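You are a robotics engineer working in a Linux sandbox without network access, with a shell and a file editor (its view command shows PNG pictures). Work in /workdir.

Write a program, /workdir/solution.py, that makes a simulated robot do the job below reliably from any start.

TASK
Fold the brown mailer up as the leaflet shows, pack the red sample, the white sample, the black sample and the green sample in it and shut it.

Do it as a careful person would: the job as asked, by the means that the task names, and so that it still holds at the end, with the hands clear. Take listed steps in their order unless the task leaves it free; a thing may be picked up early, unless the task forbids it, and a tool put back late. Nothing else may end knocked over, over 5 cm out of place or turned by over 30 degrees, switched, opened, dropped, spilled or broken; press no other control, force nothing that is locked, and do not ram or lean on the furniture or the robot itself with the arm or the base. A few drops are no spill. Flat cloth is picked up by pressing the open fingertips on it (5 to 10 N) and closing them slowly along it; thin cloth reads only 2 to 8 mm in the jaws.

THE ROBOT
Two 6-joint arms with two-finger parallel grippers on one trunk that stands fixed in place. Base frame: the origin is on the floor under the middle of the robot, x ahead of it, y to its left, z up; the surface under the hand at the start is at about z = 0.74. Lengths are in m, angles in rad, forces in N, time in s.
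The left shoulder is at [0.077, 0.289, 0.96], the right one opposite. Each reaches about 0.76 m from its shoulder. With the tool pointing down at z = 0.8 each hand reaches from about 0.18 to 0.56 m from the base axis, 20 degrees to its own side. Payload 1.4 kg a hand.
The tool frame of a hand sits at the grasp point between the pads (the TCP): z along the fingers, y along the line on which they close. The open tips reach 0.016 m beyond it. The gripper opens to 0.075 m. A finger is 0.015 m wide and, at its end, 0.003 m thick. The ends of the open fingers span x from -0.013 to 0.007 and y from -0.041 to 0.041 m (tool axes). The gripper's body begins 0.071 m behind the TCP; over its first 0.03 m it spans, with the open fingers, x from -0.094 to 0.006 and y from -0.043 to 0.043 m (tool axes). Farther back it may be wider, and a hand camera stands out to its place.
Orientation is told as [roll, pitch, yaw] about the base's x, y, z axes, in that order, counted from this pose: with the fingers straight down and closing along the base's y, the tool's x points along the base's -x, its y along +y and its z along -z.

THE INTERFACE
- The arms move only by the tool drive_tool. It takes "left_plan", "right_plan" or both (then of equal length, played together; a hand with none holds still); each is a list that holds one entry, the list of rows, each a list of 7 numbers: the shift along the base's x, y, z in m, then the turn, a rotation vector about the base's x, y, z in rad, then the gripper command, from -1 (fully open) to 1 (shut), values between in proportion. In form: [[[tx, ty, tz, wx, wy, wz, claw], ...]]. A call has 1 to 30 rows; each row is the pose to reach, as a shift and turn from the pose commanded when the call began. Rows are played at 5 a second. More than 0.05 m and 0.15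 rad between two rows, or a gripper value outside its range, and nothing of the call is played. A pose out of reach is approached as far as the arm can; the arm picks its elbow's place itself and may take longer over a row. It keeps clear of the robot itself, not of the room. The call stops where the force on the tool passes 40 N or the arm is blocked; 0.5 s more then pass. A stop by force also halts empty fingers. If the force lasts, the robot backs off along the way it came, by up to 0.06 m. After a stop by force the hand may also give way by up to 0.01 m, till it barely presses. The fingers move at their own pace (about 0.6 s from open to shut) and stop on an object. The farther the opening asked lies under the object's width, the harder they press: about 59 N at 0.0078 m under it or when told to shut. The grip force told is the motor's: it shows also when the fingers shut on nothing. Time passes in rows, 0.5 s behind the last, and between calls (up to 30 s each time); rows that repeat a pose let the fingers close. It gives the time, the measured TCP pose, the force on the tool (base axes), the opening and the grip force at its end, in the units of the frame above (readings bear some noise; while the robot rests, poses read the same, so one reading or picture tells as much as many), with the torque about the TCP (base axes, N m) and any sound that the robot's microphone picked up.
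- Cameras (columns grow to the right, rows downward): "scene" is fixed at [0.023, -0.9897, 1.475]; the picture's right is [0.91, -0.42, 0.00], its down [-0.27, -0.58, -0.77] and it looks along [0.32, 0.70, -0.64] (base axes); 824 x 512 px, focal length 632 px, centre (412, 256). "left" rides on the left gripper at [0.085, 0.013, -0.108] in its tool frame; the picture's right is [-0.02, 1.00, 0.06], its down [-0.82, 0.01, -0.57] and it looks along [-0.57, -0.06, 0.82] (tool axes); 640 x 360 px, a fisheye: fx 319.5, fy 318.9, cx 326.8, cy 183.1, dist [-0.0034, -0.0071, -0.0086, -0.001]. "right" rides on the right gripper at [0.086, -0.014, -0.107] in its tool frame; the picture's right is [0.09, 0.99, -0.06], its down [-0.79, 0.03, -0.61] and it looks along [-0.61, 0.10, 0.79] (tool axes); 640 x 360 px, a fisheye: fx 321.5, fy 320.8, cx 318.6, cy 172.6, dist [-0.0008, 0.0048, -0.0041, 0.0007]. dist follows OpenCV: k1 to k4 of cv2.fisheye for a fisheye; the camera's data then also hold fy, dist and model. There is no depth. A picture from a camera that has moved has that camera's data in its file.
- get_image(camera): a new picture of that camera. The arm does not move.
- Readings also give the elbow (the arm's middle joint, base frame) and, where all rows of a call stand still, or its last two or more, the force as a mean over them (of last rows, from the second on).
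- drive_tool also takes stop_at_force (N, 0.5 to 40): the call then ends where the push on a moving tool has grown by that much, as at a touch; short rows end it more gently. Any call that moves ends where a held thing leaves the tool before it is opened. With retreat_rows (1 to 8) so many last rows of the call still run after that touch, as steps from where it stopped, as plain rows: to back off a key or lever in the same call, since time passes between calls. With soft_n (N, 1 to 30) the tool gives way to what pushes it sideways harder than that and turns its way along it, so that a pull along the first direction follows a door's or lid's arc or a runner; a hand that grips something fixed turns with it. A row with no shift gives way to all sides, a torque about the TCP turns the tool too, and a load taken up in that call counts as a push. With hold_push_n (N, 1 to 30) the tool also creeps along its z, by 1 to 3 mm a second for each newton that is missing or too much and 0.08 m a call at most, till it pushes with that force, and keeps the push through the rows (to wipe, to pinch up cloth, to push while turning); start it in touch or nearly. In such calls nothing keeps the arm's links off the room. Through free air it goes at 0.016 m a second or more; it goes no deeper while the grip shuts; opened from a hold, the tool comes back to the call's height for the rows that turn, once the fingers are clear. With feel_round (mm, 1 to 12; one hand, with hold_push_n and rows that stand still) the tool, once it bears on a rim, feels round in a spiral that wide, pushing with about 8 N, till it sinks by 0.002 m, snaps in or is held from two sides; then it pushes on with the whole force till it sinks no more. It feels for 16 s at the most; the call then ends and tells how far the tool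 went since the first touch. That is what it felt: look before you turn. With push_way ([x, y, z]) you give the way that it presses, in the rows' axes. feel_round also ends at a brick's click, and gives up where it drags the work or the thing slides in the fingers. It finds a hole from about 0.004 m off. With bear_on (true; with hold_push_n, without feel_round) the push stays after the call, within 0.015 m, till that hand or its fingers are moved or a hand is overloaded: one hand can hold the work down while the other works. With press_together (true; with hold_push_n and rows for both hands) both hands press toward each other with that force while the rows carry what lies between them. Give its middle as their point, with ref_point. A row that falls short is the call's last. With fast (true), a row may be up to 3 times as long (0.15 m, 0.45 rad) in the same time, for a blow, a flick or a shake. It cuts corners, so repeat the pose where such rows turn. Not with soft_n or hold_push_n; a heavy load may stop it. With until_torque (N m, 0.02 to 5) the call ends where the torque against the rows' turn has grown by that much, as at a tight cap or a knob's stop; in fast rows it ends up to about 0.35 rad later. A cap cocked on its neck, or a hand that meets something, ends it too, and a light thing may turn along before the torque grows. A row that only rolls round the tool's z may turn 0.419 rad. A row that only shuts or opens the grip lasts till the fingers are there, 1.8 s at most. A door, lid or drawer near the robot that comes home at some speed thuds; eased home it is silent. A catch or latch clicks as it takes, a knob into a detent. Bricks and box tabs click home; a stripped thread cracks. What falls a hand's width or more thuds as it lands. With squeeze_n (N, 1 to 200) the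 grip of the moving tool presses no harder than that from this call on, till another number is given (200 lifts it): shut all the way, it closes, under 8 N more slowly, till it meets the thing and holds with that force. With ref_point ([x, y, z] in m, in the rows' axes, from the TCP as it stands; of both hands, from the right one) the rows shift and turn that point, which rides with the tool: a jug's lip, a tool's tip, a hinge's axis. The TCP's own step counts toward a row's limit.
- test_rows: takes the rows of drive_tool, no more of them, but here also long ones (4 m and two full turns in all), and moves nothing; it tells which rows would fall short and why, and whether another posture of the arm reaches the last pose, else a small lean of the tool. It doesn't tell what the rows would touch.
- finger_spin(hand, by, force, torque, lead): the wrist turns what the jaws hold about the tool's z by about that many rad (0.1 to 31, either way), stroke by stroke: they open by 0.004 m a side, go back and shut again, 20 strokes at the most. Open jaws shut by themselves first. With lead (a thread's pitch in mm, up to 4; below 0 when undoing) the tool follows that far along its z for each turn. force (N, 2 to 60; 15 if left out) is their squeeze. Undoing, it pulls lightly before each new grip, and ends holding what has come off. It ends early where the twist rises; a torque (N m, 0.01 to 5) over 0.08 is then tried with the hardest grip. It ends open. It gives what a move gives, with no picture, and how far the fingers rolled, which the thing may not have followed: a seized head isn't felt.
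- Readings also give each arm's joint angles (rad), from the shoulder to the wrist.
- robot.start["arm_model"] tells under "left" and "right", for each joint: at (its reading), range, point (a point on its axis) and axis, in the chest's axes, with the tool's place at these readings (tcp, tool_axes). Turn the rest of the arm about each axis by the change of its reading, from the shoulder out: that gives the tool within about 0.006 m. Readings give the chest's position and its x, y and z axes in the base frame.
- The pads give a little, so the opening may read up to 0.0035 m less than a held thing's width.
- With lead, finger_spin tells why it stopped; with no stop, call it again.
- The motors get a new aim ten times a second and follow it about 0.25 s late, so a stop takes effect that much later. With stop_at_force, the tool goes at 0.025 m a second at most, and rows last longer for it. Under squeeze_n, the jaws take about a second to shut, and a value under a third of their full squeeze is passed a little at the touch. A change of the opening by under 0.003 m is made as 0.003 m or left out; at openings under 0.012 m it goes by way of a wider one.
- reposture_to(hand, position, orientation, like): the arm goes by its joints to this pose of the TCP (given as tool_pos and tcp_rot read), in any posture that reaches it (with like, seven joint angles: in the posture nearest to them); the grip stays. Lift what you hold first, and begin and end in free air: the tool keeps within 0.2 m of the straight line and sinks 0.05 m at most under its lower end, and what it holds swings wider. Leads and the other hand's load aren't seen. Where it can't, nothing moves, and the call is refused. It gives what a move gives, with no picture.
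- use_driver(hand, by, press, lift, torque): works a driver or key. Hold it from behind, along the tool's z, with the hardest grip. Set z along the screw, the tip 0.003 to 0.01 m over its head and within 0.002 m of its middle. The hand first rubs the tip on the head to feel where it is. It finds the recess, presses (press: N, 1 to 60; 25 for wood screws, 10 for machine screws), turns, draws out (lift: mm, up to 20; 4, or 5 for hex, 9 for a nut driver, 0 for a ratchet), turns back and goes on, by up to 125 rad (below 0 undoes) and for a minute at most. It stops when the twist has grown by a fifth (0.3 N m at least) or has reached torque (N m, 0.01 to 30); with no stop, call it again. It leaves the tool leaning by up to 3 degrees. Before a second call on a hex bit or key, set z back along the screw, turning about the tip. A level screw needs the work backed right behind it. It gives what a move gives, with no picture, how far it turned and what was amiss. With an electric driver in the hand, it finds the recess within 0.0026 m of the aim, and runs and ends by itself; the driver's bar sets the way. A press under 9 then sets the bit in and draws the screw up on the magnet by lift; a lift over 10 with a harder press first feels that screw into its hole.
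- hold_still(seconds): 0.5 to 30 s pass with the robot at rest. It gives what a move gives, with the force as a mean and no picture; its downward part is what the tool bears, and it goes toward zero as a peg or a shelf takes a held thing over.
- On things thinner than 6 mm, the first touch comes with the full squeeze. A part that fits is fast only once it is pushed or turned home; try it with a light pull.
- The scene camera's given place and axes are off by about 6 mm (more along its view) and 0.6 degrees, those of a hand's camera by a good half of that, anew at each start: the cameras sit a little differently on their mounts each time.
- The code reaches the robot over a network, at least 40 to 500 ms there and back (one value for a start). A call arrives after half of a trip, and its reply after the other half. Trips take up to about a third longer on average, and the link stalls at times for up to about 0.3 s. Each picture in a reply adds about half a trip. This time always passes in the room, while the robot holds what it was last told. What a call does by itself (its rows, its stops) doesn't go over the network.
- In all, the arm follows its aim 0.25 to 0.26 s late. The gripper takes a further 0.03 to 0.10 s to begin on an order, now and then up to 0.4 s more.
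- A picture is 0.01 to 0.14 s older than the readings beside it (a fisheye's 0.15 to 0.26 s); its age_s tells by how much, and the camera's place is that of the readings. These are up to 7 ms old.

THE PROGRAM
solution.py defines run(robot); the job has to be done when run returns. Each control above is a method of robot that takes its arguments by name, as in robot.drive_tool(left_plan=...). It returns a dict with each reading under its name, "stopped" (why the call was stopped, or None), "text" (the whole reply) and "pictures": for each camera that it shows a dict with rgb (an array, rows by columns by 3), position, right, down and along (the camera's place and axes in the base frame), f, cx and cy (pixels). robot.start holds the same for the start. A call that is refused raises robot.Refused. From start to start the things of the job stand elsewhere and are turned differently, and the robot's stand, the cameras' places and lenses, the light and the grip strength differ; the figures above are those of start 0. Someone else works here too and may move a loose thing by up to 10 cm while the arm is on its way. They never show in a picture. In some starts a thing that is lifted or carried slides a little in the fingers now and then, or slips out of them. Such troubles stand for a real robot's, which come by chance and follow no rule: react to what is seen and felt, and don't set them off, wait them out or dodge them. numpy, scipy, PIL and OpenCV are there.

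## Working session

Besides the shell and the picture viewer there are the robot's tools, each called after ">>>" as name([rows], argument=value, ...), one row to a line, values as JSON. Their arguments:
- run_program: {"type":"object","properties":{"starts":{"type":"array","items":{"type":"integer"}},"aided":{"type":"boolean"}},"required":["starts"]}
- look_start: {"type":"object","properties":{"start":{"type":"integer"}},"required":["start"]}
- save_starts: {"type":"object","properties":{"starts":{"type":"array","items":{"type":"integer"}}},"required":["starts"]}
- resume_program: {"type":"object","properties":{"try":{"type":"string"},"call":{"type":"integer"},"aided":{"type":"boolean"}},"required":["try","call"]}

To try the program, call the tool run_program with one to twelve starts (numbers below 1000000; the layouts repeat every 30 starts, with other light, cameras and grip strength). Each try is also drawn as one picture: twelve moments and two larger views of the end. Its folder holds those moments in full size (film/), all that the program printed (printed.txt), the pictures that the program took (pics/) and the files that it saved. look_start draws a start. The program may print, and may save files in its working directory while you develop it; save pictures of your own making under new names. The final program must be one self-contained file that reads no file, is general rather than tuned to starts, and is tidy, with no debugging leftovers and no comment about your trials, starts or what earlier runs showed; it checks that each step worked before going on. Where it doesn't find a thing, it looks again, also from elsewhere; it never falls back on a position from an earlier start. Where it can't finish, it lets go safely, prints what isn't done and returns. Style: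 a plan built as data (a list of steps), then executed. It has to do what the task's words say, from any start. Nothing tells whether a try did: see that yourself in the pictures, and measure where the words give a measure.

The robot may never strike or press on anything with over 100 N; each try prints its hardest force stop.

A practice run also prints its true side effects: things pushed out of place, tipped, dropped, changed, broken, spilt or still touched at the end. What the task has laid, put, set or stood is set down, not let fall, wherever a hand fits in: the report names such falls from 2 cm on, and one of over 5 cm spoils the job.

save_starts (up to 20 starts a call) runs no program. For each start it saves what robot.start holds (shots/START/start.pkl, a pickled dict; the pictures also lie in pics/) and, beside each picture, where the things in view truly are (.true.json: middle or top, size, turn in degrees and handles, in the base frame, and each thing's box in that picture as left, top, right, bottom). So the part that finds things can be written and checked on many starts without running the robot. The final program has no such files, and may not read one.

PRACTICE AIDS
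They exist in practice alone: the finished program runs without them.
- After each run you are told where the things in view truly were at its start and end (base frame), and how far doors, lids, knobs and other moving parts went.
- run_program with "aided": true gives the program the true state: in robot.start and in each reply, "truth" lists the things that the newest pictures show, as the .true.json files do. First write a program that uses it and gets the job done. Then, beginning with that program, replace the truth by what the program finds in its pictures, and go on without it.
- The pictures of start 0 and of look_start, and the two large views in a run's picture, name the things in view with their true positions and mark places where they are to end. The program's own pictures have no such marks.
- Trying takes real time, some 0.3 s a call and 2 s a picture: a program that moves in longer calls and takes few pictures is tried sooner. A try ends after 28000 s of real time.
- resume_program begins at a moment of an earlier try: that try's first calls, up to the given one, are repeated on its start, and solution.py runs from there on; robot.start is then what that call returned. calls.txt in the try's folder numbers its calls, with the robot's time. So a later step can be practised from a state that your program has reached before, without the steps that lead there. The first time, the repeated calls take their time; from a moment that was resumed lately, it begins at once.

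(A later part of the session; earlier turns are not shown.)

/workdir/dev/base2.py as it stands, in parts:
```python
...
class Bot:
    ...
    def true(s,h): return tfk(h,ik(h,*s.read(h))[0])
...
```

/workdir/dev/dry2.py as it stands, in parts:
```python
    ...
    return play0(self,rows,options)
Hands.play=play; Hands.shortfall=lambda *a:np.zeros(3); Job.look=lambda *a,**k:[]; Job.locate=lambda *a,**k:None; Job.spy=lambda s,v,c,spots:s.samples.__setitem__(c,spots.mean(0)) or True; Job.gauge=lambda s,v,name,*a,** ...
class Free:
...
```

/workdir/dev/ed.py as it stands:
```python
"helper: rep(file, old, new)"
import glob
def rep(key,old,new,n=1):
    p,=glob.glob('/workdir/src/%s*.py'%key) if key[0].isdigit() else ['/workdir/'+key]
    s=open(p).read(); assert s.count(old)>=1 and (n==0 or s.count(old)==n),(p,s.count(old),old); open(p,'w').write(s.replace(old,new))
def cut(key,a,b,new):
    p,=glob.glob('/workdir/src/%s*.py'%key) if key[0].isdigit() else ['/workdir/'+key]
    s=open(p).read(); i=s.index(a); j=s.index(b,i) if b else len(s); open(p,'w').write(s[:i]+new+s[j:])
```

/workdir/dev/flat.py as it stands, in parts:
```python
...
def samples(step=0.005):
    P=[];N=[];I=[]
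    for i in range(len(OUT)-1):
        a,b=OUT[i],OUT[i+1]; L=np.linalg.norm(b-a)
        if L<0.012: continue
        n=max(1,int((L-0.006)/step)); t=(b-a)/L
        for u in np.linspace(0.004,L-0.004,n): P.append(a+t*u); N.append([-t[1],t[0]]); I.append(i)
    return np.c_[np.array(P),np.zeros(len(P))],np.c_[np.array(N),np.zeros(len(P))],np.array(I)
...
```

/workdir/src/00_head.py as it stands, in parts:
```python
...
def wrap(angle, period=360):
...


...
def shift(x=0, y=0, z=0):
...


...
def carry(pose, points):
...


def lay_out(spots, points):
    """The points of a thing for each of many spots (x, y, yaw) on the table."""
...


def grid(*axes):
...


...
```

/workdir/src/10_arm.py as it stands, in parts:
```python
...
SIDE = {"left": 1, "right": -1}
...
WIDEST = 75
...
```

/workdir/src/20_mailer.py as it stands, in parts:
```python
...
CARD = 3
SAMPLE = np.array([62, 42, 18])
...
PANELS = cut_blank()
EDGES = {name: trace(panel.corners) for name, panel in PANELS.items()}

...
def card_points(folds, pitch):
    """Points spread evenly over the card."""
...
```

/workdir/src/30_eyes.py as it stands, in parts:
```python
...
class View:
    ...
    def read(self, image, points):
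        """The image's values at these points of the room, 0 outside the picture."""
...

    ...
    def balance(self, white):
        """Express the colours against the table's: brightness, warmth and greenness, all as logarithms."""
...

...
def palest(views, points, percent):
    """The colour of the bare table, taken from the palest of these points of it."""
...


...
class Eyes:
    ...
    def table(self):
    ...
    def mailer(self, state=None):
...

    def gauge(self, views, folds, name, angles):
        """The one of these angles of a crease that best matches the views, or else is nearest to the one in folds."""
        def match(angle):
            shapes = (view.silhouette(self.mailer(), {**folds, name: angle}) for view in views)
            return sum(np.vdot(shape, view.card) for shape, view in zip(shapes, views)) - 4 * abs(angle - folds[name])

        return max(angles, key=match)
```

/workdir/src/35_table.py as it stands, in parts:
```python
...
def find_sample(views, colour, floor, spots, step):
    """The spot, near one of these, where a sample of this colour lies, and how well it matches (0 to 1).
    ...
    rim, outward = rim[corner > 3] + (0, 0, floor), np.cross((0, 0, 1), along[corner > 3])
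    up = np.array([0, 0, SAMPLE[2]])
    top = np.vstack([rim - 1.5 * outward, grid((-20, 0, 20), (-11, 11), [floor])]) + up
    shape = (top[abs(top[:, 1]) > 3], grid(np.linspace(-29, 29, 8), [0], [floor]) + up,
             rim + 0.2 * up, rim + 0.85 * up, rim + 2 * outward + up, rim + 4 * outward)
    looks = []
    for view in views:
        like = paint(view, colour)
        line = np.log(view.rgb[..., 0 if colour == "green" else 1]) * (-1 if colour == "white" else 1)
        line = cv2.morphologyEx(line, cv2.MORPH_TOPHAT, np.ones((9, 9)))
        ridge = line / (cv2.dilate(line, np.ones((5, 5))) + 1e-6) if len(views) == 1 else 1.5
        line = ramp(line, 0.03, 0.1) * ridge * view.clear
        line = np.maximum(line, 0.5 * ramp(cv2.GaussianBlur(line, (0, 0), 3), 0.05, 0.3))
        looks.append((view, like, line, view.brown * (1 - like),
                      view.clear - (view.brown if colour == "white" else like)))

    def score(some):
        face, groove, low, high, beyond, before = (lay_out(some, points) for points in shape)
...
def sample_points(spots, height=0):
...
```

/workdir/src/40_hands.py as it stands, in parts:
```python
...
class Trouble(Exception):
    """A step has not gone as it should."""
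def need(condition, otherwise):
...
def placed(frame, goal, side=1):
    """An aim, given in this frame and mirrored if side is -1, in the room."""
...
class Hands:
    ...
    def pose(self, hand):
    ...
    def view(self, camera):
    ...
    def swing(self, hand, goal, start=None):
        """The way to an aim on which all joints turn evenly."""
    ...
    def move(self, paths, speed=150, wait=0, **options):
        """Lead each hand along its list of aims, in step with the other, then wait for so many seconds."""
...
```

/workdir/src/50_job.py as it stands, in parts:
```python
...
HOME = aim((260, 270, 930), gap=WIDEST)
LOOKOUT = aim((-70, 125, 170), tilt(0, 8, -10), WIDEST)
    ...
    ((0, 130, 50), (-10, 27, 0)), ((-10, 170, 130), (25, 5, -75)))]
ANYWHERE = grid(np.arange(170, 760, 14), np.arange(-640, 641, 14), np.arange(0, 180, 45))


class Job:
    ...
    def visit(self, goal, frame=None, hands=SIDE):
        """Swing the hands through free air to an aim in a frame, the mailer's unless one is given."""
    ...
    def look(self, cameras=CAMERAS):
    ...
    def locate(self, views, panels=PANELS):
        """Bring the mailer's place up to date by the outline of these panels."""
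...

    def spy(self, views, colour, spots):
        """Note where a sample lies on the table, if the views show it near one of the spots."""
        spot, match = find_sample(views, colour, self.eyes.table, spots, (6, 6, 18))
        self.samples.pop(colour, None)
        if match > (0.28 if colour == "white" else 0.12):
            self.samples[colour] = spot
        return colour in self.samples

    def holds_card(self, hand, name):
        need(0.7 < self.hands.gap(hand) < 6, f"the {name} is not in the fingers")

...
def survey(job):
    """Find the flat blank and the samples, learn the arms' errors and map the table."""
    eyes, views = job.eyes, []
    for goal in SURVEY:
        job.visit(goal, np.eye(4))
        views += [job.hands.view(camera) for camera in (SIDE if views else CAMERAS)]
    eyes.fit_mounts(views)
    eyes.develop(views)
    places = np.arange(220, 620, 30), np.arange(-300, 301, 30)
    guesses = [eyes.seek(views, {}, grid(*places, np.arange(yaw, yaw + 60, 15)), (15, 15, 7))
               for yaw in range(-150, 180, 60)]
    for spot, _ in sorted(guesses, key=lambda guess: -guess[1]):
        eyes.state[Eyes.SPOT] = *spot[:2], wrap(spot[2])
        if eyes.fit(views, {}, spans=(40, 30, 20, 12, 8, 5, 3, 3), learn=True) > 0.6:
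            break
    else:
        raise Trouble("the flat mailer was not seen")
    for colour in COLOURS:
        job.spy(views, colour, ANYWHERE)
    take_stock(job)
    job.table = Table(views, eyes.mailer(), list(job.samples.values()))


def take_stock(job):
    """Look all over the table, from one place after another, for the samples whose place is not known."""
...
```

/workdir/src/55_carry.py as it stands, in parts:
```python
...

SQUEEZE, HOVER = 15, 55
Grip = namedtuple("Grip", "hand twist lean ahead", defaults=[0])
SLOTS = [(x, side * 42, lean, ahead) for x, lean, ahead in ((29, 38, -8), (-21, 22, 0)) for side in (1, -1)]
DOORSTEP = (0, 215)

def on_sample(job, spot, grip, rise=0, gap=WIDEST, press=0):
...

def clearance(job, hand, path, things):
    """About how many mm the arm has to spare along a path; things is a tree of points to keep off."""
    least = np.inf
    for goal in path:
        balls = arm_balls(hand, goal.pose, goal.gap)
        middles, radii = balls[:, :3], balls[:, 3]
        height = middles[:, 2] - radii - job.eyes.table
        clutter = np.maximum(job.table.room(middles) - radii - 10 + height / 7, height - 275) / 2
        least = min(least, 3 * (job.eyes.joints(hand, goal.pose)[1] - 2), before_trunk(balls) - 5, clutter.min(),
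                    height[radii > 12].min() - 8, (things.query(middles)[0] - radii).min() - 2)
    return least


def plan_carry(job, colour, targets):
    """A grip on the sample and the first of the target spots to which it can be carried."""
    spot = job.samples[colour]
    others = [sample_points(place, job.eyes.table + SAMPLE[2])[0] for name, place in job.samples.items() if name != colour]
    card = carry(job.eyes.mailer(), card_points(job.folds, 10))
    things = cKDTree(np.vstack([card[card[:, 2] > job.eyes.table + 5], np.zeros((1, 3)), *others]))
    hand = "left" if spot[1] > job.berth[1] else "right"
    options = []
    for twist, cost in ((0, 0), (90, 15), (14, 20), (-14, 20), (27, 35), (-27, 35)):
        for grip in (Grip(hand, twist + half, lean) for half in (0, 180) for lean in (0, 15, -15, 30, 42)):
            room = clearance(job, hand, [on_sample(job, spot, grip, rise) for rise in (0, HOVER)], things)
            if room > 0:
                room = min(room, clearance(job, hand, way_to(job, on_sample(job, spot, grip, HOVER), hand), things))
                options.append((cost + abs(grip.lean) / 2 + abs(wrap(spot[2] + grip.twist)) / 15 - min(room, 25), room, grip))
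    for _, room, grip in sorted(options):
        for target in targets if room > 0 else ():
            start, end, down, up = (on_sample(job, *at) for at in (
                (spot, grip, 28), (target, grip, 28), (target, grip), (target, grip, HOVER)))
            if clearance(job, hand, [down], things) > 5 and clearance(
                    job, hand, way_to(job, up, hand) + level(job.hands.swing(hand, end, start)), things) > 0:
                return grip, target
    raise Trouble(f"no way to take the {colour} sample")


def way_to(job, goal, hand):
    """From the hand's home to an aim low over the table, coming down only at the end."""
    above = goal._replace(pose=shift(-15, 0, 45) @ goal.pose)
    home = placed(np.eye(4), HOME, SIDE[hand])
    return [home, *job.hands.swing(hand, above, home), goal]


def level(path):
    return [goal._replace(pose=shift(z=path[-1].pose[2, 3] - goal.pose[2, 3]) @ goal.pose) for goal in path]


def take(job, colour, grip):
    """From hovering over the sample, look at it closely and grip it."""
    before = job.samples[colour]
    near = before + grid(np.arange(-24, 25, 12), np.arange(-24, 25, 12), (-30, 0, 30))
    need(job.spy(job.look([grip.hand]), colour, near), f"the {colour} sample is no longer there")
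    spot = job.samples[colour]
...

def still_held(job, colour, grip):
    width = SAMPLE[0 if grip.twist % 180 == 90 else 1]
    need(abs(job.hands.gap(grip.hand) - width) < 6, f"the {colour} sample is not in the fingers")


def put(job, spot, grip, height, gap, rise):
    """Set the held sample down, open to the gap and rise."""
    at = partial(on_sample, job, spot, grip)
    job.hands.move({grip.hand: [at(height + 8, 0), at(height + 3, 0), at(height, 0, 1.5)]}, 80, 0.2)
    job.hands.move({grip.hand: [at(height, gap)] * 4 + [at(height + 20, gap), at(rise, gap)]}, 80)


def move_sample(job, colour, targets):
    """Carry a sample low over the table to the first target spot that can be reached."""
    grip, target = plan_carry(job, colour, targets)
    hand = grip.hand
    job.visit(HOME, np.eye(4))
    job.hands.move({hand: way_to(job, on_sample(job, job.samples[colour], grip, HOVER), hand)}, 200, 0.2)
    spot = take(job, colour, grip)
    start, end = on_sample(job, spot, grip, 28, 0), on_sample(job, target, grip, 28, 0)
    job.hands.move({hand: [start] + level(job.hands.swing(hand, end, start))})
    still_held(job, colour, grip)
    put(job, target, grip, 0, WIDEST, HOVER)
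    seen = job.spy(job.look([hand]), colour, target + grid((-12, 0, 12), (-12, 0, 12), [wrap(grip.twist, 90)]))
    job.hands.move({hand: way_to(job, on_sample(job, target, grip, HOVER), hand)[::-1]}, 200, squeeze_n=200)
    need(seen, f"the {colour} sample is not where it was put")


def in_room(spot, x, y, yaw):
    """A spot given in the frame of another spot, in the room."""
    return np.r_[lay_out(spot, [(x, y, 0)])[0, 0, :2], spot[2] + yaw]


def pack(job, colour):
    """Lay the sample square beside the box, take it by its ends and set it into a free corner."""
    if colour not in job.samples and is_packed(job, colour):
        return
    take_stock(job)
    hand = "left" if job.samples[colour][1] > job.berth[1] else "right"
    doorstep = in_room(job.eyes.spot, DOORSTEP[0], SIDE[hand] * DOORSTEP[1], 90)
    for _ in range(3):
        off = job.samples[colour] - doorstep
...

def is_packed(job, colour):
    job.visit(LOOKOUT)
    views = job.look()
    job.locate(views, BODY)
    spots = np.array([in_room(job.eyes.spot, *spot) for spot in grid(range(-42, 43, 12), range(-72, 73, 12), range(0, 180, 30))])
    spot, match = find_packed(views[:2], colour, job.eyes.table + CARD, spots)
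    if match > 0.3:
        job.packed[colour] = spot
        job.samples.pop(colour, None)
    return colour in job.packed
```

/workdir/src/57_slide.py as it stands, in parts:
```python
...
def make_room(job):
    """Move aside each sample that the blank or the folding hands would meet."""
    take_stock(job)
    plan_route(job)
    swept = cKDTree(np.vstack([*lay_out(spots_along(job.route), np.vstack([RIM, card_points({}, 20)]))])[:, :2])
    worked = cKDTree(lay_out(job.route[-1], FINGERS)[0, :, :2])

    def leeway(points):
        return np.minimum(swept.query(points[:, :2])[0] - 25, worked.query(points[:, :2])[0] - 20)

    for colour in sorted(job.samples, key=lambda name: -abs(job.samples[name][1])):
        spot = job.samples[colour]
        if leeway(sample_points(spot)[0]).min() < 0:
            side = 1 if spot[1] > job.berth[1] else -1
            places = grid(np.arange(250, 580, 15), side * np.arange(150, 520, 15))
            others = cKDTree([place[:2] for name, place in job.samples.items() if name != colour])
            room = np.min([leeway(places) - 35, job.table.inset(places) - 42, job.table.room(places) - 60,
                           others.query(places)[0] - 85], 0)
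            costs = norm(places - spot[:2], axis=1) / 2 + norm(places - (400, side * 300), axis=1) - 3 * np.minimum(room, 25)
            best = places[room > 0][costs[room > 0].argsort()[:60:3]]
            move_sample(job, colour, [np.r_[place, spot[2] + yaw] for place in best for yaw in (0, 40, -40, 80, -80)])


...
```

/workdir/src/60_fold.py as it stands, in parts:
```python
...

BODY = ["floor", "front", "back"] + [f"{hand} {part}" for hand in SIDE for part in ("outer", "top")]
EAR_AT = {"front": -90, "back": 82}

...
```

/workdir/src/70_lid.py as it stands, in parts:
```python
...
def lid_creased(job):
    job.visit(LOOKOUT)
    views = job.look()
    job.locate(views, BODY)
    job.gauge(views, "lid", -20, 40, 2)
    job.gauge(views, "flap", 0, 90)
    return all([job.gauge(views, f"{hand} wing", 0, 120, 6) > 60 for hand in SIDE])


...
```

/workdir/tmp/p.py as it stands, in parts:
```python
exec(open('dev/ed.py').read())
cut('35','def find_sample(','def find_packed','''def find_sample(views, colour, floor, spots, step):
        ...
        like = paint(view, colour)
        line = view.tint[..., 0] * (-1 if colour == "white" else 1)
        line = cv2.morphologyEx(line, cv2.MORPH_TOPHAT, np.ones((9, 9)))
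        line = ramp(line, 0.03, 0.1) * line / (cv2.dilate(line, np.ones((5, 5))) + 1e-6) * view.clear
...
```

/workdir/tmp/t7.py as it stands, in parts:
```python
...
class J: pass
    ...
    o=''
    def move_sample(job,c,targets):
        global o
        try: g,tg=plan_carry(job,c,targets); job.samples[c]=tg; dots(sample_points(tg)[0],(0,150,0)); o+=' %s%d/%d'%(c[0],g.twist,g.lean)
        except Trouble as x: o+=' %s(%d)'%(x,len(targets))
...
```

View /workdir/tmp/a.png

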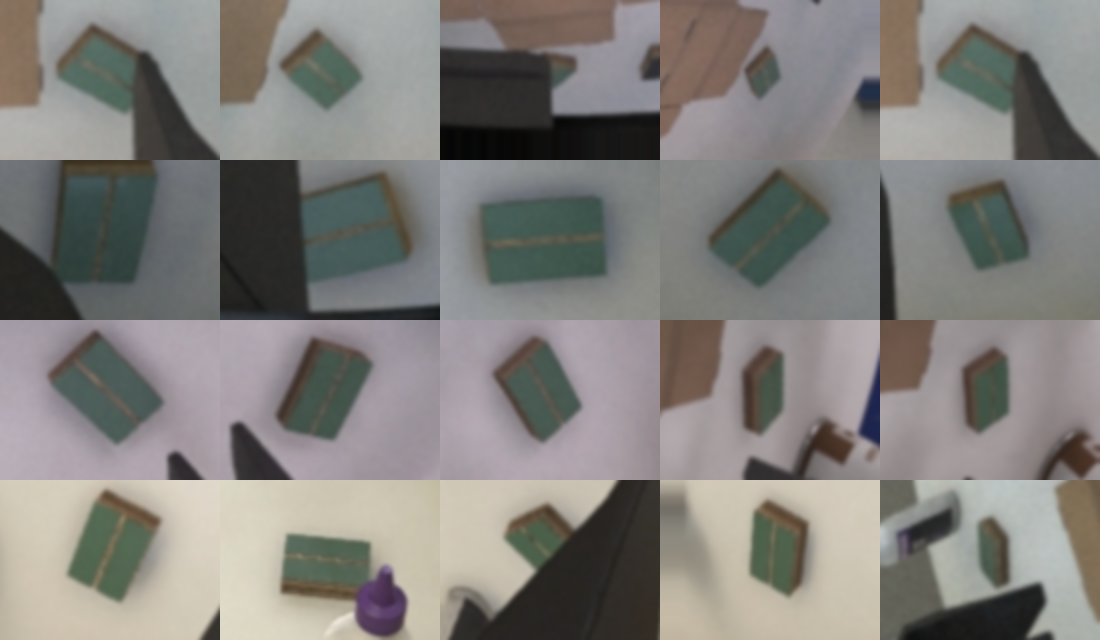

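```bash
cd /workdir && cat > /tmp/e.py <<'EOF'
exec(open('dev/ed.py').read())
rep('35','''        line = view.tint[..., 0] * (-1 if colour == "white" else 1)
''','''        line = np.log(view.rgb[..., 0 if colour == "green" else 1]) * (-1 if colour == "white" else 1)
''')
EOF
python /tmp/e.py && time python tmp/c3.py 059 local
```

```text
close red 27 err 2.2/12.7 ang 1 match [34 41 58 77 80]
close white 27 err 2.2/5.9 ang 3 match [38 42 56 63 65]
close black 25 err 2.3/4.5 ang 1 match [31 35 66 81 85]
close green 23 err 2.0/4.4 ang 2 match [47 60 70 80 83]
neg red 27  match [0 0 0 1 1]
neg white 27  match [ 3  4  6 16 19]
neg black 25  match [0 0 0 1 1]
neg green 23  match [0 0 0 1 1]
survey red 8 err 1.7/4.0 ang 3 match [30 34 41 47 48]
survey white 8 err 1.5/2.7 ang 2 match [44 46 49 52 53]
survey black 8 err 1.9/3.1 ang 1 match [25 34 43 54 57]
survey green 8 err 4.2/6.1 ang 3 match [23 27 36 44 47]
sneg red 8  match [0 1 2 5 6]
sneg white 8  match [19 21 22 24 25]
sneg black 8  match [ 6  7 10 12 12]
sneg green 8  match [0 0 1 5 7]
close 059_start4 252 red [12.7  0.7 35. ]
real	1m7.005s
user	2m9.454s
sys	0m2.482s
```

```bash
cd /workdir && cat > /tmp/e.py <<'EOF'
exec(open('dev/ed.py').read())
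cut('50','    def spy(self','    def holds_card','''    def spy(self, views, colour, spots=ANYWHERE, step=(6, 6, 18)):
        """Note where a sample lies on the table, if the views show it near one of the spots."""
        spot, match = find_sample(views, colour, self.eyes.table, spots, step)
        self.samples.pop(colour, None)
        if match > (0.29 if colour == "white" else 0.15):
            self.samples[colour] = spot
        return colour in self.samples

    def spy_closely(self, hand, colour, spot):
        """As spy, with the camera of a hand that hovers over the spot, and in the light that is there."""
        views = self.look([hand])
        around = grid(range(-60, 61, 5), range(-60, 61, 5), [self.eyes.table])
        views[0].balance(palest(views, lay_out(spot, around)[0], 60))
        return self.spy(views, colour, spot + NEARBY, (4, 4, 8))

''')
rep('50','''np.arange(0, 180, 45))
''','''np.arange(0, 180, 45))
NEARBY = grid(range(-24, 25, 8), range(-24, 25, 8), range(-24, 25, 12))
''')
rep('50','job.spy(views, colour, ANYWHERE)','job.spy(views, colour)',2)
rep('55','DOORSTEP = (0, 215)','DOORSTEPS = ((0, 215), (0, 185), (30, 200), (-30, 200), (0, 245))')
cut('55','def plan_carry','def still_held','''def plan_carry(job, colour, targets):
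    """A grip on the sample and the first of the target spots to which it can be carried."""
    spot = job.samples[colour]
    others = [place for name, place in job.samples.items() if name != colour]
    card = carry(job.eyes.mailer(), card_points(job.folds, 10))
    things = cKDTree(np.vstack([card[card[:, 2] > job.eyes.table + 5], np.zeros((1, 3)),
                                *(sample_points(place, job.eyes.table + SAMPLE[2])[0] for place in others)]))
    hand = job.nearer_hand(spot)
    room_for = partial(clearance, job, hand, things)
    options = []
    for twist, cost in ((0, 0), (90, 15), (14, 20), (-14, 20), (27, 35), (-27, 35)):
        for grip in (Grip(hand, twist + half, lean) for half in (0, 180) for lean in (0, 15, -15, 30, -28, 42)):
            room = room_for([on_sample(job, spot, grip)])
            if room > min(MARGINS):
                room = min(room, room_for(way_to(job, spot, grip)))
                awkward = cost + abs(grip.lean) / 2 + abs(wrap(spot[2] + grip.twist)) / 15
                options.append((awkward - min(room, 25), room, grip))
    for margin in MARGINS:
        for _, room, grip in sorted(options):
            for target in targets if room > margin else ():
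                if (room_for([on_sample(job, target, grip)]) > margin + 8
                        and room_for(way_to(job, target, grip) + skim(job, spot, target, grip)) > margin):
                    return grip, target
    raise Trouble(f"no way to take the {colour} sample")


def way_to(job, spot, grip):
    """From the hand's home to where it hovers over a spot and sees it, coming down only at the end."""
    hover = on_sample(job, spot, grip._replace(ahead=grip.ahead - max(grip.lean, 0) / 2), HOVER)
    home = placed(np.eye(4), HOME, SIDE[grip.hand])
    return [home, *job.hands.swing(grip.hand, hover._replace(pose=shift(-10, 0, 45) @ hover.pose), home), hover]


def skim(job, start, end, grip):
    """The way of a held sample from one spot to another, level and low over the table."""
    start, end = (on_sample(job, spot, grip, 28, 0) for spot in (start, end))
    return [goal._replace(pose=shift(z=end.pose[2, 3] - goal.pose[2, 3]) @ goal.pose)
            for goal in [start] + job.hands.swing(grip.hand, end, start)]


def take(job, colour, grip):
    """Go to the sample, look at it closely and grip it. Returns the spot where it lies."""
    before = job.samples[colour]
    way = way_to(job, before, grip)
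    job.visit(HOME, np.eye(4))
    job.hands.move({grip.hand: way}, 200, 0.2)
    job.spy_closely(grip.hand, colour, before)
    if colour not in job.samples or any(abs(job.samples[colour] - before) > 15):
        job.hands.move({grip.hand: way[::-1]}, 200)
        raise Trouble(f"the {colour} sample is not where it was seen")
    spot = job.samples.pop(colour)
    job.hands.move({grip.hand: [on_sample(job, spot, grip, rise) for rise in (30, 18, 9, 3, 0)]}, wait=0.2)
    job.hands.move({grip.hand: [on_sample(job, spot, grip, gap=0)]}, wait=0.8, squeeze_n=SQUEEZE)
    still_held(job, colour, grip)
    return spot


''')
rep('55','def clearance(job, hand, path, things):','def clearance(job, hand, things, path):')
rep('55','SQUEEZE, HOVER = 15, 55','SQUEEZE, HOVER, MARGINS = 15, 55, (0, -4, -8)')
cut('55','def move_sample','def in_room','''def move_sample(job, colour, targets):
    """Carry a sample to the first target spot that can be reached."""
    grip, target = plan_carry(job, colour, targets)
    spot = take(job, colour, grip)
    job.hands.move({grip.hand: skim(job, spot, target, grip)})
    still_held(job, colour, grip)
    way = way_to(job, target, grip)[::-1]
    put(job, target, grip, 0, WIDEST, way[:1] * 2)
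    seen = job.spy_closely(grip.hand, colour, target + (0, 0, wrap(grip.twist, 90)))
    job.hands.move({grip.hand: way}, 200)
    need(seen, f"the {colour} sample is not where it was put")


''')
cut('55','def put(','def move_sample','''def put(job, spot, grip, height, gap, way_out):
    """Set the held sample down, open to the gap, rise and go on along the way out."""
    at = partial(on_sample, job, spot, grip)
    job.hands.move({grip.hand: [at(height + 8, 0), at(height + 3, 0), at(height, 0, 1.5)]}, 80, 0.2)
    job.hands.move({grip.hand: [at(height, gap)] * 4 + [at(height + 20, gap), at(height + 35, gap)]}, 80)
    job.hands.move({grip.hand: way_out}, squeeze_n=200)


''')
cut('55','def pack(','def is_packed','''def lay_ready(job, colour, side):
    """Bring the sample to lie square beside the box."""
    doorsteps = np.array([in_room(job.eyes.spot, x, side * y, 90) for x, y in DOORSTEPS])
    targets = [spot + (0, 0, yaw + half) for yaw in (0, 45, 135, 90) for spot in doorsteps for half in (0, 180)]
    for _ in range(4):
        if any(norm(off[:2]) < 15 and abs(wrap(off[2], 180)) < 12 for off in job.samples[colour] - doorsteps):
            return
        move_sample(job, colour, targets)
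    raise Trouble(f"the {colour} sample does not lie ready")


def pack(job, colour):
    """Take the sample by its ends and set it into a free corner of the box."""
    if colour not in job.samples and is_packed(job, colour):
        return
    take_stock(job)
    hand = job.nearer_hand(job.samples[colour])
    lay_ready(job, colour, SIDE[hand])
    job.inspect()
    in_box = partial(in_room, job.eyes.spot)
    taken = np.array([(0, 0, 0), *job.packed.values()])

    def worth(slot):
        return min(norm((taken - in_box(*slot[:2], 0))[:, :2], axis=1).min(), 42), slot[1] * SIDE[hand]

    x, y, lean, ahead = max(SLOTS, key=worth)
    slot, grip = in_box(x, y, 90), Grip(hand, -90, lean, ahead)
    job.samples[colour][2] = slot[2] + wrap(job.samples[colour][2] - slot[2], 180)
    spot = take(job, colour, grip)
    for *stations, speed in (((spot, 25), (in_box(x - 15, SIDE[hand] * 200, 90), 82), 150),
                             ((in_box(x - 10, y, 90), 82), (slot, 45), 120)):
        job.hands.move({hand: [on_sample(job, place, grip, rise, 0) for place, rise in stations]}, speed)
        still_held(job, colour, grip)
    put(job, slot, grip, CARD, 69, [on_sample(job, in_box(x - 15, y, 90), grip, 110, 69)])


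''')
rep('55','''    job.visit(LOOKOUT)
    views = job.look()
    job.locate(views, BODY)
''','''    views = job.inspect()
''')
rep('60','''    job.visit(LOOKOUT)
    views = job.look()
    job.locate(views, BODY)
''','''    views = job.inspect()
''')
rep('60','''        job.visit(LOOKOUT)
        job.locate(job.look(), BODY)
''','''        job.inspect()
''')
rep('70','''    job.visit(LOOKOUT)
    views = job.look()
    job.locate(views, BODY)
''','''    views = job.inspect()
''')
rep('50','''    def gauge(self''','''    def inspect(self):
        """Look at the box from the lookout, and bring its place up to date."""
        self.visit(LOOKOUT)
        views = self.look()
        self.locate(views, BODY)
        return views

    def nearer_hand(self, spot):
        return "left" if spot[1] > self.berth[1] else "right"

    def gauge(self''')
rep('60','''BODY = ["floor", "front", "back"] + [f"{hand} {part}" for hand in SIDE for part in ("outer", "top")]
''','')
rep('20','''EDGES = {''','''BODY = ["floor", "front", "back"] + [f"{hand} {part}" for hand in SIDE for part in ("outer", "top")]
EDGES = {''')
rep('57','side = 1 if spot[1] > job.berth[1] else -1','side = SIDE[job.nearer_hand(spot)]')
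EOF
python /tmp/e.py; cat tmp/t7.py; cat dev/hook.py; cat dev/o
```

```text
exec(open('/workdir/dev/load.py').read())
ims=[]
class J: pass
for s in SURV:
    V,T,e=surveyed(s); S={c:np.r_[np.multiply(T[c+' sample']['centre'][:2],1000),T[c+' sample']['yaw']] for c in COLOURS}; t0=time.time()
    j=Job.__new__(Job); j.eyes=e; j.samples=S; j.packed={}; j.folds=dict.fromkeys(PANELS,0); j.hands=Hands.__new__(Hands); j.hands.eyes=e
    j.table=t=Table(V,e.mailer(),list(S.values()))
    im=np.dstack([t.bare*150+100*(t.distances>0)]*2+[t.bare*250]); im[t.inset(grid(t.X,t.Y).reshape(len(t.X),-1,2))<0]*=(1,.6,.6); im=cv2.resize(im[::-1,::-1],None,fx=2,fy=2)
    px=lambda P:np.int32(np.c_[800-P[:,1],995-P[:,0]]/2.5)
    def dots(P,c):
        for u in px(P): cv2.circle(im,tuple(map(int,u)),1,c,-1)
    for c in S: dots(sample_points(S[c])[0],(255,0,0))
    for k,v in T.items():
        if 'centre' in v and 'size' in v and 'mailer' not in k and 'sample' not in k: dots(lay_out(np.r_[np.multiply(v['centre'][:2],1000),v.get('yaw',0)],trace(np.array([(1,1),(1,-1),(-1,-1),(-1,1)])*v['size'][:2]*500)[0][::2])[0],(255,0,255))
    o=''
    def move_sample(job,c,targets):
        global o
        try: g,tg=plan_carry(job,c,targets); job.samples[c]=tg; dots(sample_points(tg)[0],(0,150,0)); o+=' %s%d/%d'%(c[0],g.twist,g.lean)
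        except Trouble as x: o+=' %s(%d)'%(x,len(targets))
    make_room(j)
    for r,c in zip((j.route[0],j.route[-1]),((120,70,0),(0,0,255))): dots(lay_out(r,RIM)[0],c)
    print(s,j.route[-1],j.berth,len(j.route),o,'%.0fs'%(time.time()-t0)); cv2.putText(im,str(s),(5,20),0,.6,(255,255,0),2); ims.append(im)
sheet(ims,3,600)


# ================================================================ development hook
import pickle as _pk, base64 as _b64, time as _time, zlib as _z, traceback as _tb
np.set_printoptions(precision=1, suppress=True, linewidth=200)
_OUT = []
def say(*a):
    _OUT.append(" ".join(map(str, a))); open("out.txt", "w").write("\n".join(_OUT) + "\n")
_print = print
def print(*a):
    say("!!", *[str(x)[:90] for x in a]); _print(*[str(x)[:70] for x in a])
_ABBR = {"front wall": "F", "back wall": "B", "lid": "LID", "tuck flap": "TK"}
for _h in SIDE:
    for _k, _v in (("lid wing", "W"), ("front ear", "fe"), ("back ear", "be"), ("outer wall", "O"), ("wall top", "T"), ("inner wall", "I")):
        _ABBR[f"{_h} {_k}"] = _h[0] + _v
class _Spy:
    def __init__(s, robot):
        s.r, s.start, s.Refused, s.n, s.T, s.age, s.log, s.t = robot, robot.start, robot.Refused, _N0, {}, {}, [], 0; s.note("start", {**robot.start, "text": ""})
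    def note(s, name, d):
        for t in d.get("truth", []): s.T[t["name"]] = t; s.age[t["name"]] = s.n
        s.t = d.get("time_s", s.t)
        e = {k: v for k, v in d.items() if k not in ("pictures", "arm_model")}; e["n"] = s.n; e["call"] = name
        e["where"] = " ".join([f.name for f in _tb.extract_stack() if "solution" in f.filename and f.name not in ("note", "g", "play", "move", "go", "view", "run", "carry_out", "<listcomp>", "<dictcomp>")][-1:])
        e["pictures"] = {c: {**p, "rgb": cv2.imencode(".jpg", np.uint8(p["rgb"]), [1, 97, cv2.IMWRITE_JPEG_SAMPLING_FACTOR, cv2.IMWRITE_JPEG_SAMPLING_FACTOR_444])[1]} for c, p in (d.get("pictures") or {}).items()}
        j = getattr(s, "job", None)
        if j: e.update(state=j.eyes.state.copy(), folds=dict(j.folds), white=dict(j.eyes.white))
        s.log.append(e)
        for line in d.get("text", "").split("\n"):
            if re.search("heard|leant|out of reach|stopped in", line): say("   #%d" % s.n, line[:80])
    def __getattr__(s, name):
        f = getattr(s.r, name)
        def g(**k):
            d = f(**k); s.n += 1; s.note(name, d); return d
        return g
def _true(job, name="brown mailer"):
    t = job.hands.robot.T.get(name)
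    return None if t is None else np.r_[np.multiply(t["centre"][:2], 1000), wrap(t["yaw"] + 90 * (name == "brown mailer")), t["centre"][2] * 1000]
def _status(job, tag):
    r = job.hands.robot; t = _true(job); o = "#%d %.0fs %s | %s" % (r.n, r.t, tag, np.int32(np.round(job.eyes.state[-4:])))
    if t is not None and r.n - r.age["brown mailer"] < 4: d = job.eyes.state[-4:] - t; d[2] = wrap(d[2]); o += " err%s" % d
    A = {a: round(r.T["brown mailer " + k]["now"]) for k, a in _ABBR.items() if r.n - r.age.get("brown mailer " + k, -9) < 4}
    o += "".join(" %s%d" % (a, v) for a, v in A.items() if abs(v - _SEEN.get(a, 0)) > 2)
    _SEEN.update({a: v for a, v in A.items() if abs(v - _SEEN.get(a, 0)) > 2}); say(o)
_SEEN = {}
def peek(job, tag, cameras=("scene",)):
    for c in cameras: job.hands.robot.get_image(camera=c)
    _status(job, "  ." + tag + " g%.0f/%.0f" % (job.hands.gap("left"), job.hands.gap("right")))
def _wrap(cls, name, after):
    f = getattr(cls, name)
    def g(self, *a, **k):
        out = f(self, *a, **k); after(self, out, *a, **k); return out
    setattr(cls, name, g)
def _after_spy(job, out, views, colour, *a, **k):
    t = _true(job, colour + " sample"); s = job.samples.get(colour)
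    if not out or t is None or norm(s[:2] - t[:2]) > 4 or abs(wrap(s[2] - t[2], 180)) > 5: say("   spy", colour, out, s, "true", t)
def _after_fit(eyes, out, *a, **k):
    if out < 0.7: say("   fit %.2f" % out, eyes.spot)
def _after_gauge(job, out, views, name, *a, **k):
    key = {"front": "front wall", "back": "back wall", "flap": "tuck flap"}.get(name, name.replace("outer", "outer wall").replace("top", "wall top").replace("inner", "inner wall").replace("wing", "lid wing"))
    t = job.hands.robot.T.get("brown mailer " + key)
    if t is None or abs(t["now"] - out) > 6: say("   gauge", name, out, "true", t and t["now"])
_wrap(Job, "spy", _after_spy); _wrap(Eyes, "fit", _after_fit); _wrap(Job, "gauge", _after_gauge)
def _freeze(job):
    d = {k: v for k, v in vars(job).items() if k not in ("eyes", "hands", "table")}
    h = {k: v for k, v in vars(job.hands).items() if k not in ("robot", "eyes", "reading")}; h["aims"] = {k: tuple(v) for k, v in h["aims"].items()}
    t = job.table and {k: np.float16(v) if k == "distances" else v for k, v in vars(job.table).items() if k != "bare"}
    return _pk.dumps((d, vars(job.eyes), h, t))
def _thaw(job, blob):
    d, e, h, t = _pk.loads(blob); vars(job).update(d); vars(job.eyes).update(e); job.hands.move({k: [Aim(*v)] for k, v in h["aims"].items()})
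    if t: job.table = Table.__new__(Table); vars(job.table).update(t); job.table.distances = np.float64(job.table.distances)
_STATES = {}
def mark(job, index):
    _STATES[job.hands.robot.n] = index, _freeze(job)
class _Halt(BaseException): pass
_Job0, _plan0, _carry0, _run0 = Job, make_plan, carry_out, run
def Job(robot):
    job = robot.job = _Job0(robot)
    if _BLOB: _thaw(job, _z.decompress(_b64.b64decode(_BLOB)))
    return job
def make_plan():
    return _plan0()[_FIRST:_LAST]
def carry_out(job, step):
    names = [s.name for s in _plan0()]; index = names.index(step.name) if step.name in names else -1
    mark(job, index); ok = _carry0(job, step); _status(job, "%d %s" % (index, step.name[:24])); mark(job, index + 1); return ok
def run(robot):
    spy = _Spy.__new__(_Spy); spy.job = None; spy.__init__(robot); t0 = _time.time()
    try: _run0(spy)
    except _Halt: say("halt")
    except Exception: say(_tb.format_exc()[-900:])
    say("real %.0fs cpu %.0fs" % (_time.time() - t0, _time.process_time()))
    _pk.dump(spy.log, open("log.pkl", "wb")); _pk.dump(_STATES, open("states.pkl", "wb"))
#!/bin/bash
# dev/o [run] [all]: anomalies in out.txt of a run (all its starts)
cd /workdir; r=${1:-$(ls -d runs/*/ | sort | tail -1 | sed 's,runs/,,; s,_.*,,')}; date +%H:%M
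for d in $(ls -dv runs/${r}_*); do echo "== ${d#runs/}"; if [ -n "$2" ]; then cat $d/out.txt; else grep -v "heard: click, click\|gauge .* top\|^real\|Not done" $d/out.txt | awk '/^#/{if(f)print substr($0,1,30); f=0; l=$0; next}{print; f=1} END{print l}' | cut -c1-150; fi; done
```

```bash
cd /workdir && ls shots | wc -l && ls shots | tr '\n' ' ' && cat > tmp/c5.py <<'EOF'
import json,glob,numpy as np,os,cv2
im=np.full((700,1400,3),255,np.uint8); px=lambda x,y:(int(700-y),int(850-x))
for s in sorted(map(int,os.listdir('shots'))):
    T={}
    for f in glob.glob(f'shots/{s}/pics/*.true.json'):
        d=json.load(open(f)); d=d if isinstance(d,list) else [v for v in d.values() if isinstance(v,list)][0]
        for t in d: T[t['name']]=t
    for k,v in T.items():
        if 'size' in v and 'mailer' not in k and 'sample' not in k:
            c=np.multiply(v.get('centre') or v.get('top'),1000); z=np.multiply(v['size'],1000)
            if max(z[:2])>500: continue
            P=cv2.boxPoints(((c[0],c[1]),(z[0],z[1]),v.get('yaw',0))); col=(0,0,255) if z[2]>180 else (0,150,0) if z[2]>90 else (255,100,0)
            if 'leaflet' in k: col=(0,0,0)
            cv2.polylines(im,[np.int32([px(*p) for p in P])],1,col); cv2.putText(im,str(s),px(c[0],c[1]+8),0,.4,col)
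for y in range(-600,601,100): cv2.line(im,px(150,y),px(850,y),(220,220,220)); cv2.putText(im,str(y),px(160,y),0,.4,(0,0,0))
for x in range(200,801,100): cv2.line(im,px(x,-700),px(x,700),(220,220,220)); cv2.putText(im,str(x),px(x,690),0,.4,(0,0,0))
cv2.imwrite('tmp/a.png',im)
EOF
python tmp/c5.py; python dev/dry2.py 390,0,0 wide steps=4-17
```

```text
30
0 1 10 11 12 13 14 15 16 17 18 19 2 20 21 22 23 24 25 26 27 28 29 3 4 5 6 7 8 9 Traceback (most recent call last):
  File "/workdir/dev/dry2.py", line 63, in <module>
    st.act(j,*st.arguments)
    ~~~~~~^^^^^^^^^^^^^^^^^
  File "/workdir/src/55_carry.py", line 132, in pack
    lay_ready(job, colour, SIDE[hand])
    ~~~~~~~~~^^^^^^^^^^^^^^^^^^^^^^^^^
  File "/workdir/src/55_carry.py", line 122, in lay_ready
    move_sample(job, colour, targets)
    ~~~~~~~~~~~^^^^^^^^^^^^^^^^^^^^^^
  File "/workdir/src/55_carry.py", line 100, in move_sample
    spot = take(job, colour, grip)
  File "/workdir/src/55_carry.py", line 73, in take
    job.spy_closely(grip.hand, colour, before)
    ~~~~~~~~~~~~~~~^^^^^^^^^^^^^^^^^^^^^^^^^^^
  File "/workdir/src/50_job.py", line 87, in spy_closely
    views[0].balance(palest(views, lay_out(spot, around)[0], 60))
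    ~~~~~^^^
IndexError: list index out of range
```

View /workdir/tmp/a.png

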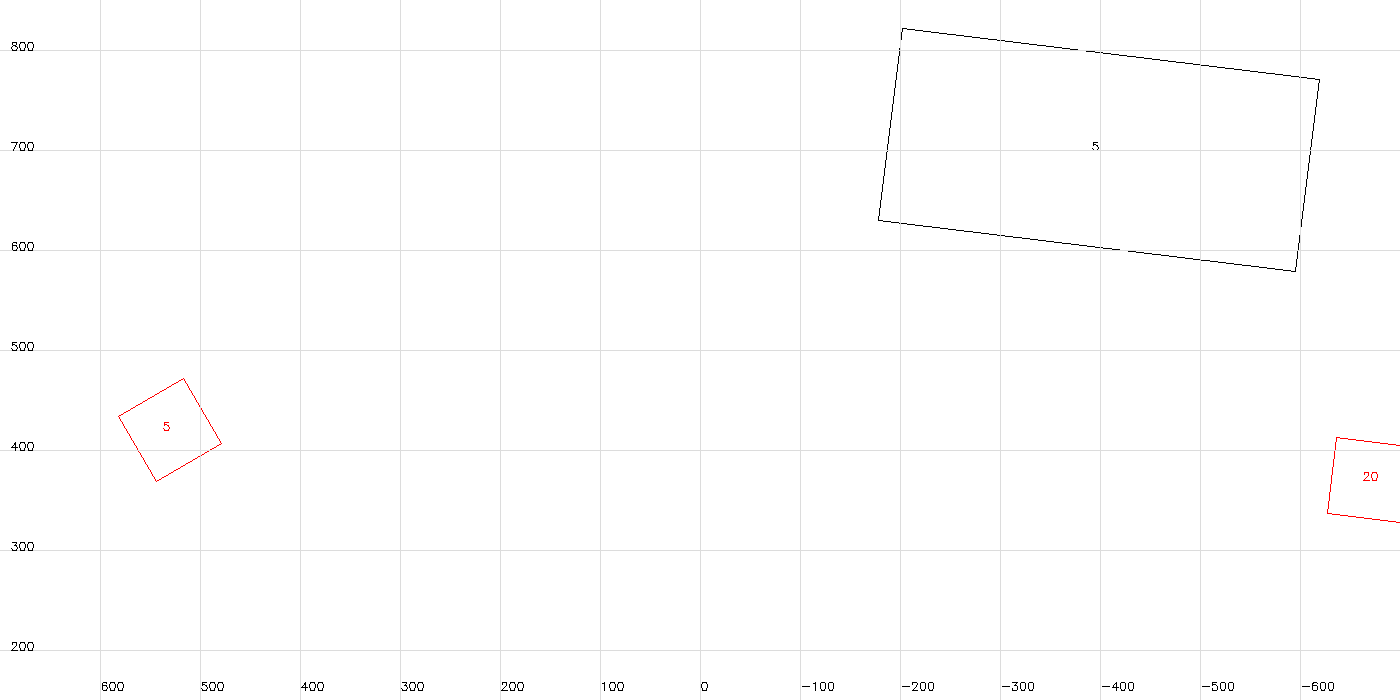

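```bash
cd /workdir && ls shots/3 shots/3/pics && head -c 700 shots/3/pics/*scene*.true.json; sed -i 's/^Hands.play=play; /Job.spy_closely=lambda s,h,c,spot:s.samples.__setitem__(c,spot.copy()) or True; Hands.play=play; /' dev/dry2.py; python dev/dry2.py 390,0,0 wide steps=4-17
```

```text
shots/3:
pics
start.pkl

shots/3/pics:
000_left.json
000_left.png
000_left.true.json
000_right.json
000_right.png
000_right.true.json
000_scene.json
000_scene.png
000_scene.true.json
{"time_s": 0.0, "things": [{"name": "brown mailer", "centre": [0.397, -0.002, 0.733], "size": [0.206, 0.128, 0.003], "yaw": -102.0, "tilt": 0, "foot_top_z": [0.731, 0.734], "box": [356, 272, 420, 336]}, {"name": "red sample", "centre": [0.539, -0.301, 0.74], "size": [0.062, 0.042, 0.018], "yaw": -39.0, "tilt": 0, "foot_top_z": [0.731, 0.749], "box": [401, 194, 422, 216]}, {"name": "brown mailer inside", "top": [0.401, -0.002, 0.734], "size": [0.162, 0.101], "yaw": -102.0}, {"name": "white sample", "centre": [0.499, 0.277, 0.74], "size": [0.062, 0.042, 0.018], "yaw": -39.0, "tilt": 0, "foot_top_z": [0.731, 0.749], "box": [295, 345, 320, 374]}, {"name": "black sample", "centre": [0.399, 0.39, == 390,0,0 533s 181 calls
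  WIDE fold_ear:46 -341 right [ 110 -341  148]
  WIDE fold_ear:47 -338 left [-26 337 123]
  WIDE roll_side:156 -439 right [  87 -438  168]
  WIDE build_box:169 -348 left [ 23 347 254]
  WIDE take:72 -458 left [ 25 458 119]
  WIDE take:78 -458 left [ 25 458  64]
  WIDE take:79 -455 left [ 79 455 152]
  WIDE move_sample:101 -455 left [ 79 455 180]
  WIDE put:92 -384 right [  87 -383  139]
  WIDE put:93 -384 right [  87 -383  146]
  WIDE put:94 -384 right [  87 -383  191]
  WIDE move_sample:106 -384 right [  76 -383  236]
  WIDE crease_lid:43 -423 right [ 163 -422  179]
  WIDE fold_wing:31 -404 right [ 203 -403  139]
  WIDE fold_wing:32 -359 right [ 110 -358  152]
  WIDE fold_wing:33 -333 right [  57 -332  152]
  WIDE fold_wing:37 -347 left [ 55 347 152]
  WIDE crease_lid:49 -393 right [ 138 -392  212]
  WIDE crease_lid:54 -397 left [148 396 147]
  WIDE crease_lid:56 -416 left [ 85 416 197]
  WIDE lid_creased:61 -401 left [ 90 400 205]
  WIDE tuck_flap:95 -365 left [-25 365 188]
  WIDE tuck_flap:110 -376 left [ 59 375 184]
  WIDE lid_is_shut:124 -365 left [-17 365 197]
```

```bash
cd /workdir && grep -h "curl the\|gauge .* top" runs/059_start{0,1,2,3,4,5,8}/out.txt | cut -c1-140; cat dev/peek.py; cat tmp/fine.py
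```

```text
   gauge left top 22 true 15.2
#94 153s 6 curl the left side | [390  -6   1 742] err[-0.4  0.3 -0.2  1. ] lT15 lI8
#124 208s 9 curl the right side | [390  -6   1 742] err[-0.2 -0.6 -0.2  1. ] rT16 rI7
#155 231s 6 curl the left side | [391  66   3 741] err[-0.8  0.3  0.2  1.6] lT14 lI5
   gauge right top 20 true 13.8
#188 288s 9 curl the right side | [392  66   3 741] err[-0.5 -2.   0.2  1.6] rT14 rI7
#121 179s 6 curl the left side | [370  50   1 743] err[-0.1  0.7  0.1  1.3] lT16 lI6
   gauge right top 22 true 15.4
#151 232s 9 curl the right side | [370  49   1 743] err[-0.7 -1.1  0.3  1.3] rT15 rI7
   gauge left top 24 true 16.4
#77 113s 6 curl the left side | [394   2   2 735] err[-1.2 -0.7 -0.4  2.5] lT16 lI6
   gauge right top 24 true 15.7
#107 162s 9 curl the right side | [394   2   2 735] err[-0.8 -1.2 -0.3  2.5] rT16 rI6
#128 197s 6 curl the left side | [386  66   5 733] err[ 1.7  0.3 -0.5  0.6] lT16 lI7
   gauge right top 22 true 15.6
#158 251s 9 curl the right side | [386  66   5 733] err[ 0.9 -1.   0.5  0.6] rT16 rI7
   gauge left top 22 true 15.5
#128 196s 6 curl the left side | [390   0   1 750] err[ 0.4  1.9 -0.3  1.8] lT16 lI6
   gauge right top 30 true 17.3
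#158 250s 9 curl the right side | [391  -1   1 750] err[-0.3 -0.  -0.2  1.8] rT17 rI6
#94 135s 6 curl the left side | [391  -1  -1 749] err[-1.2  1.1 -0.5  1. ] lT16 lI6
#124 186s 9 curl the right side | [391  -3   0 749] err[-0.5 -1.8 -0.3  1. ] rT16 rI6

def _after_move(hands, out, paths, speed=150, *a, **k):
    if speed < 210: hands.robot.get_image(camera="scene")
_wrap(Hands, "move", _after_move)

_go0 = _Job0.go
def _go(job, hand, path, other=None, **k):
    if k.get("speed") != 50 or other: return _go0(job, hand, path, other, **k)
    for p in path:
        _go0(job, hand, [p], **k); r = job.hands.robot; r.get_image(camera="scene")
        a, w = r.T["brown mailer lid"]["now"], r.T["brown mailer tuck flap"]["now"]; b = r.T["brown mailer back wall"]["now"]
        t = _true(job); M = shift(t[0], t[1], job.eyes.state[-1]) @ turn(z=t[2])
        F = M @ LID_HINGE @ turn(y=-a - b + 90) @ shift(z=LID)
        P = job.hands.pose("right"); g = job.hands.gap("right") / 2 + 1
        say("a%.0f w%.0f" % (a, w), "front", np.int32(carry(inv(F @ turn(y=-w)) @ P, (4, g, 16)))[::2], "rear", np.int32(carry(inv(F) @ P, (4, -g, 16)))[::2], "short", np.int32(job.hands.shortfall("right")), "F", np.int32(p.wrench[:3:2]*10), "box", np.int32(t[:3]))
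_Job0.go = _go
TRIES = 1
```

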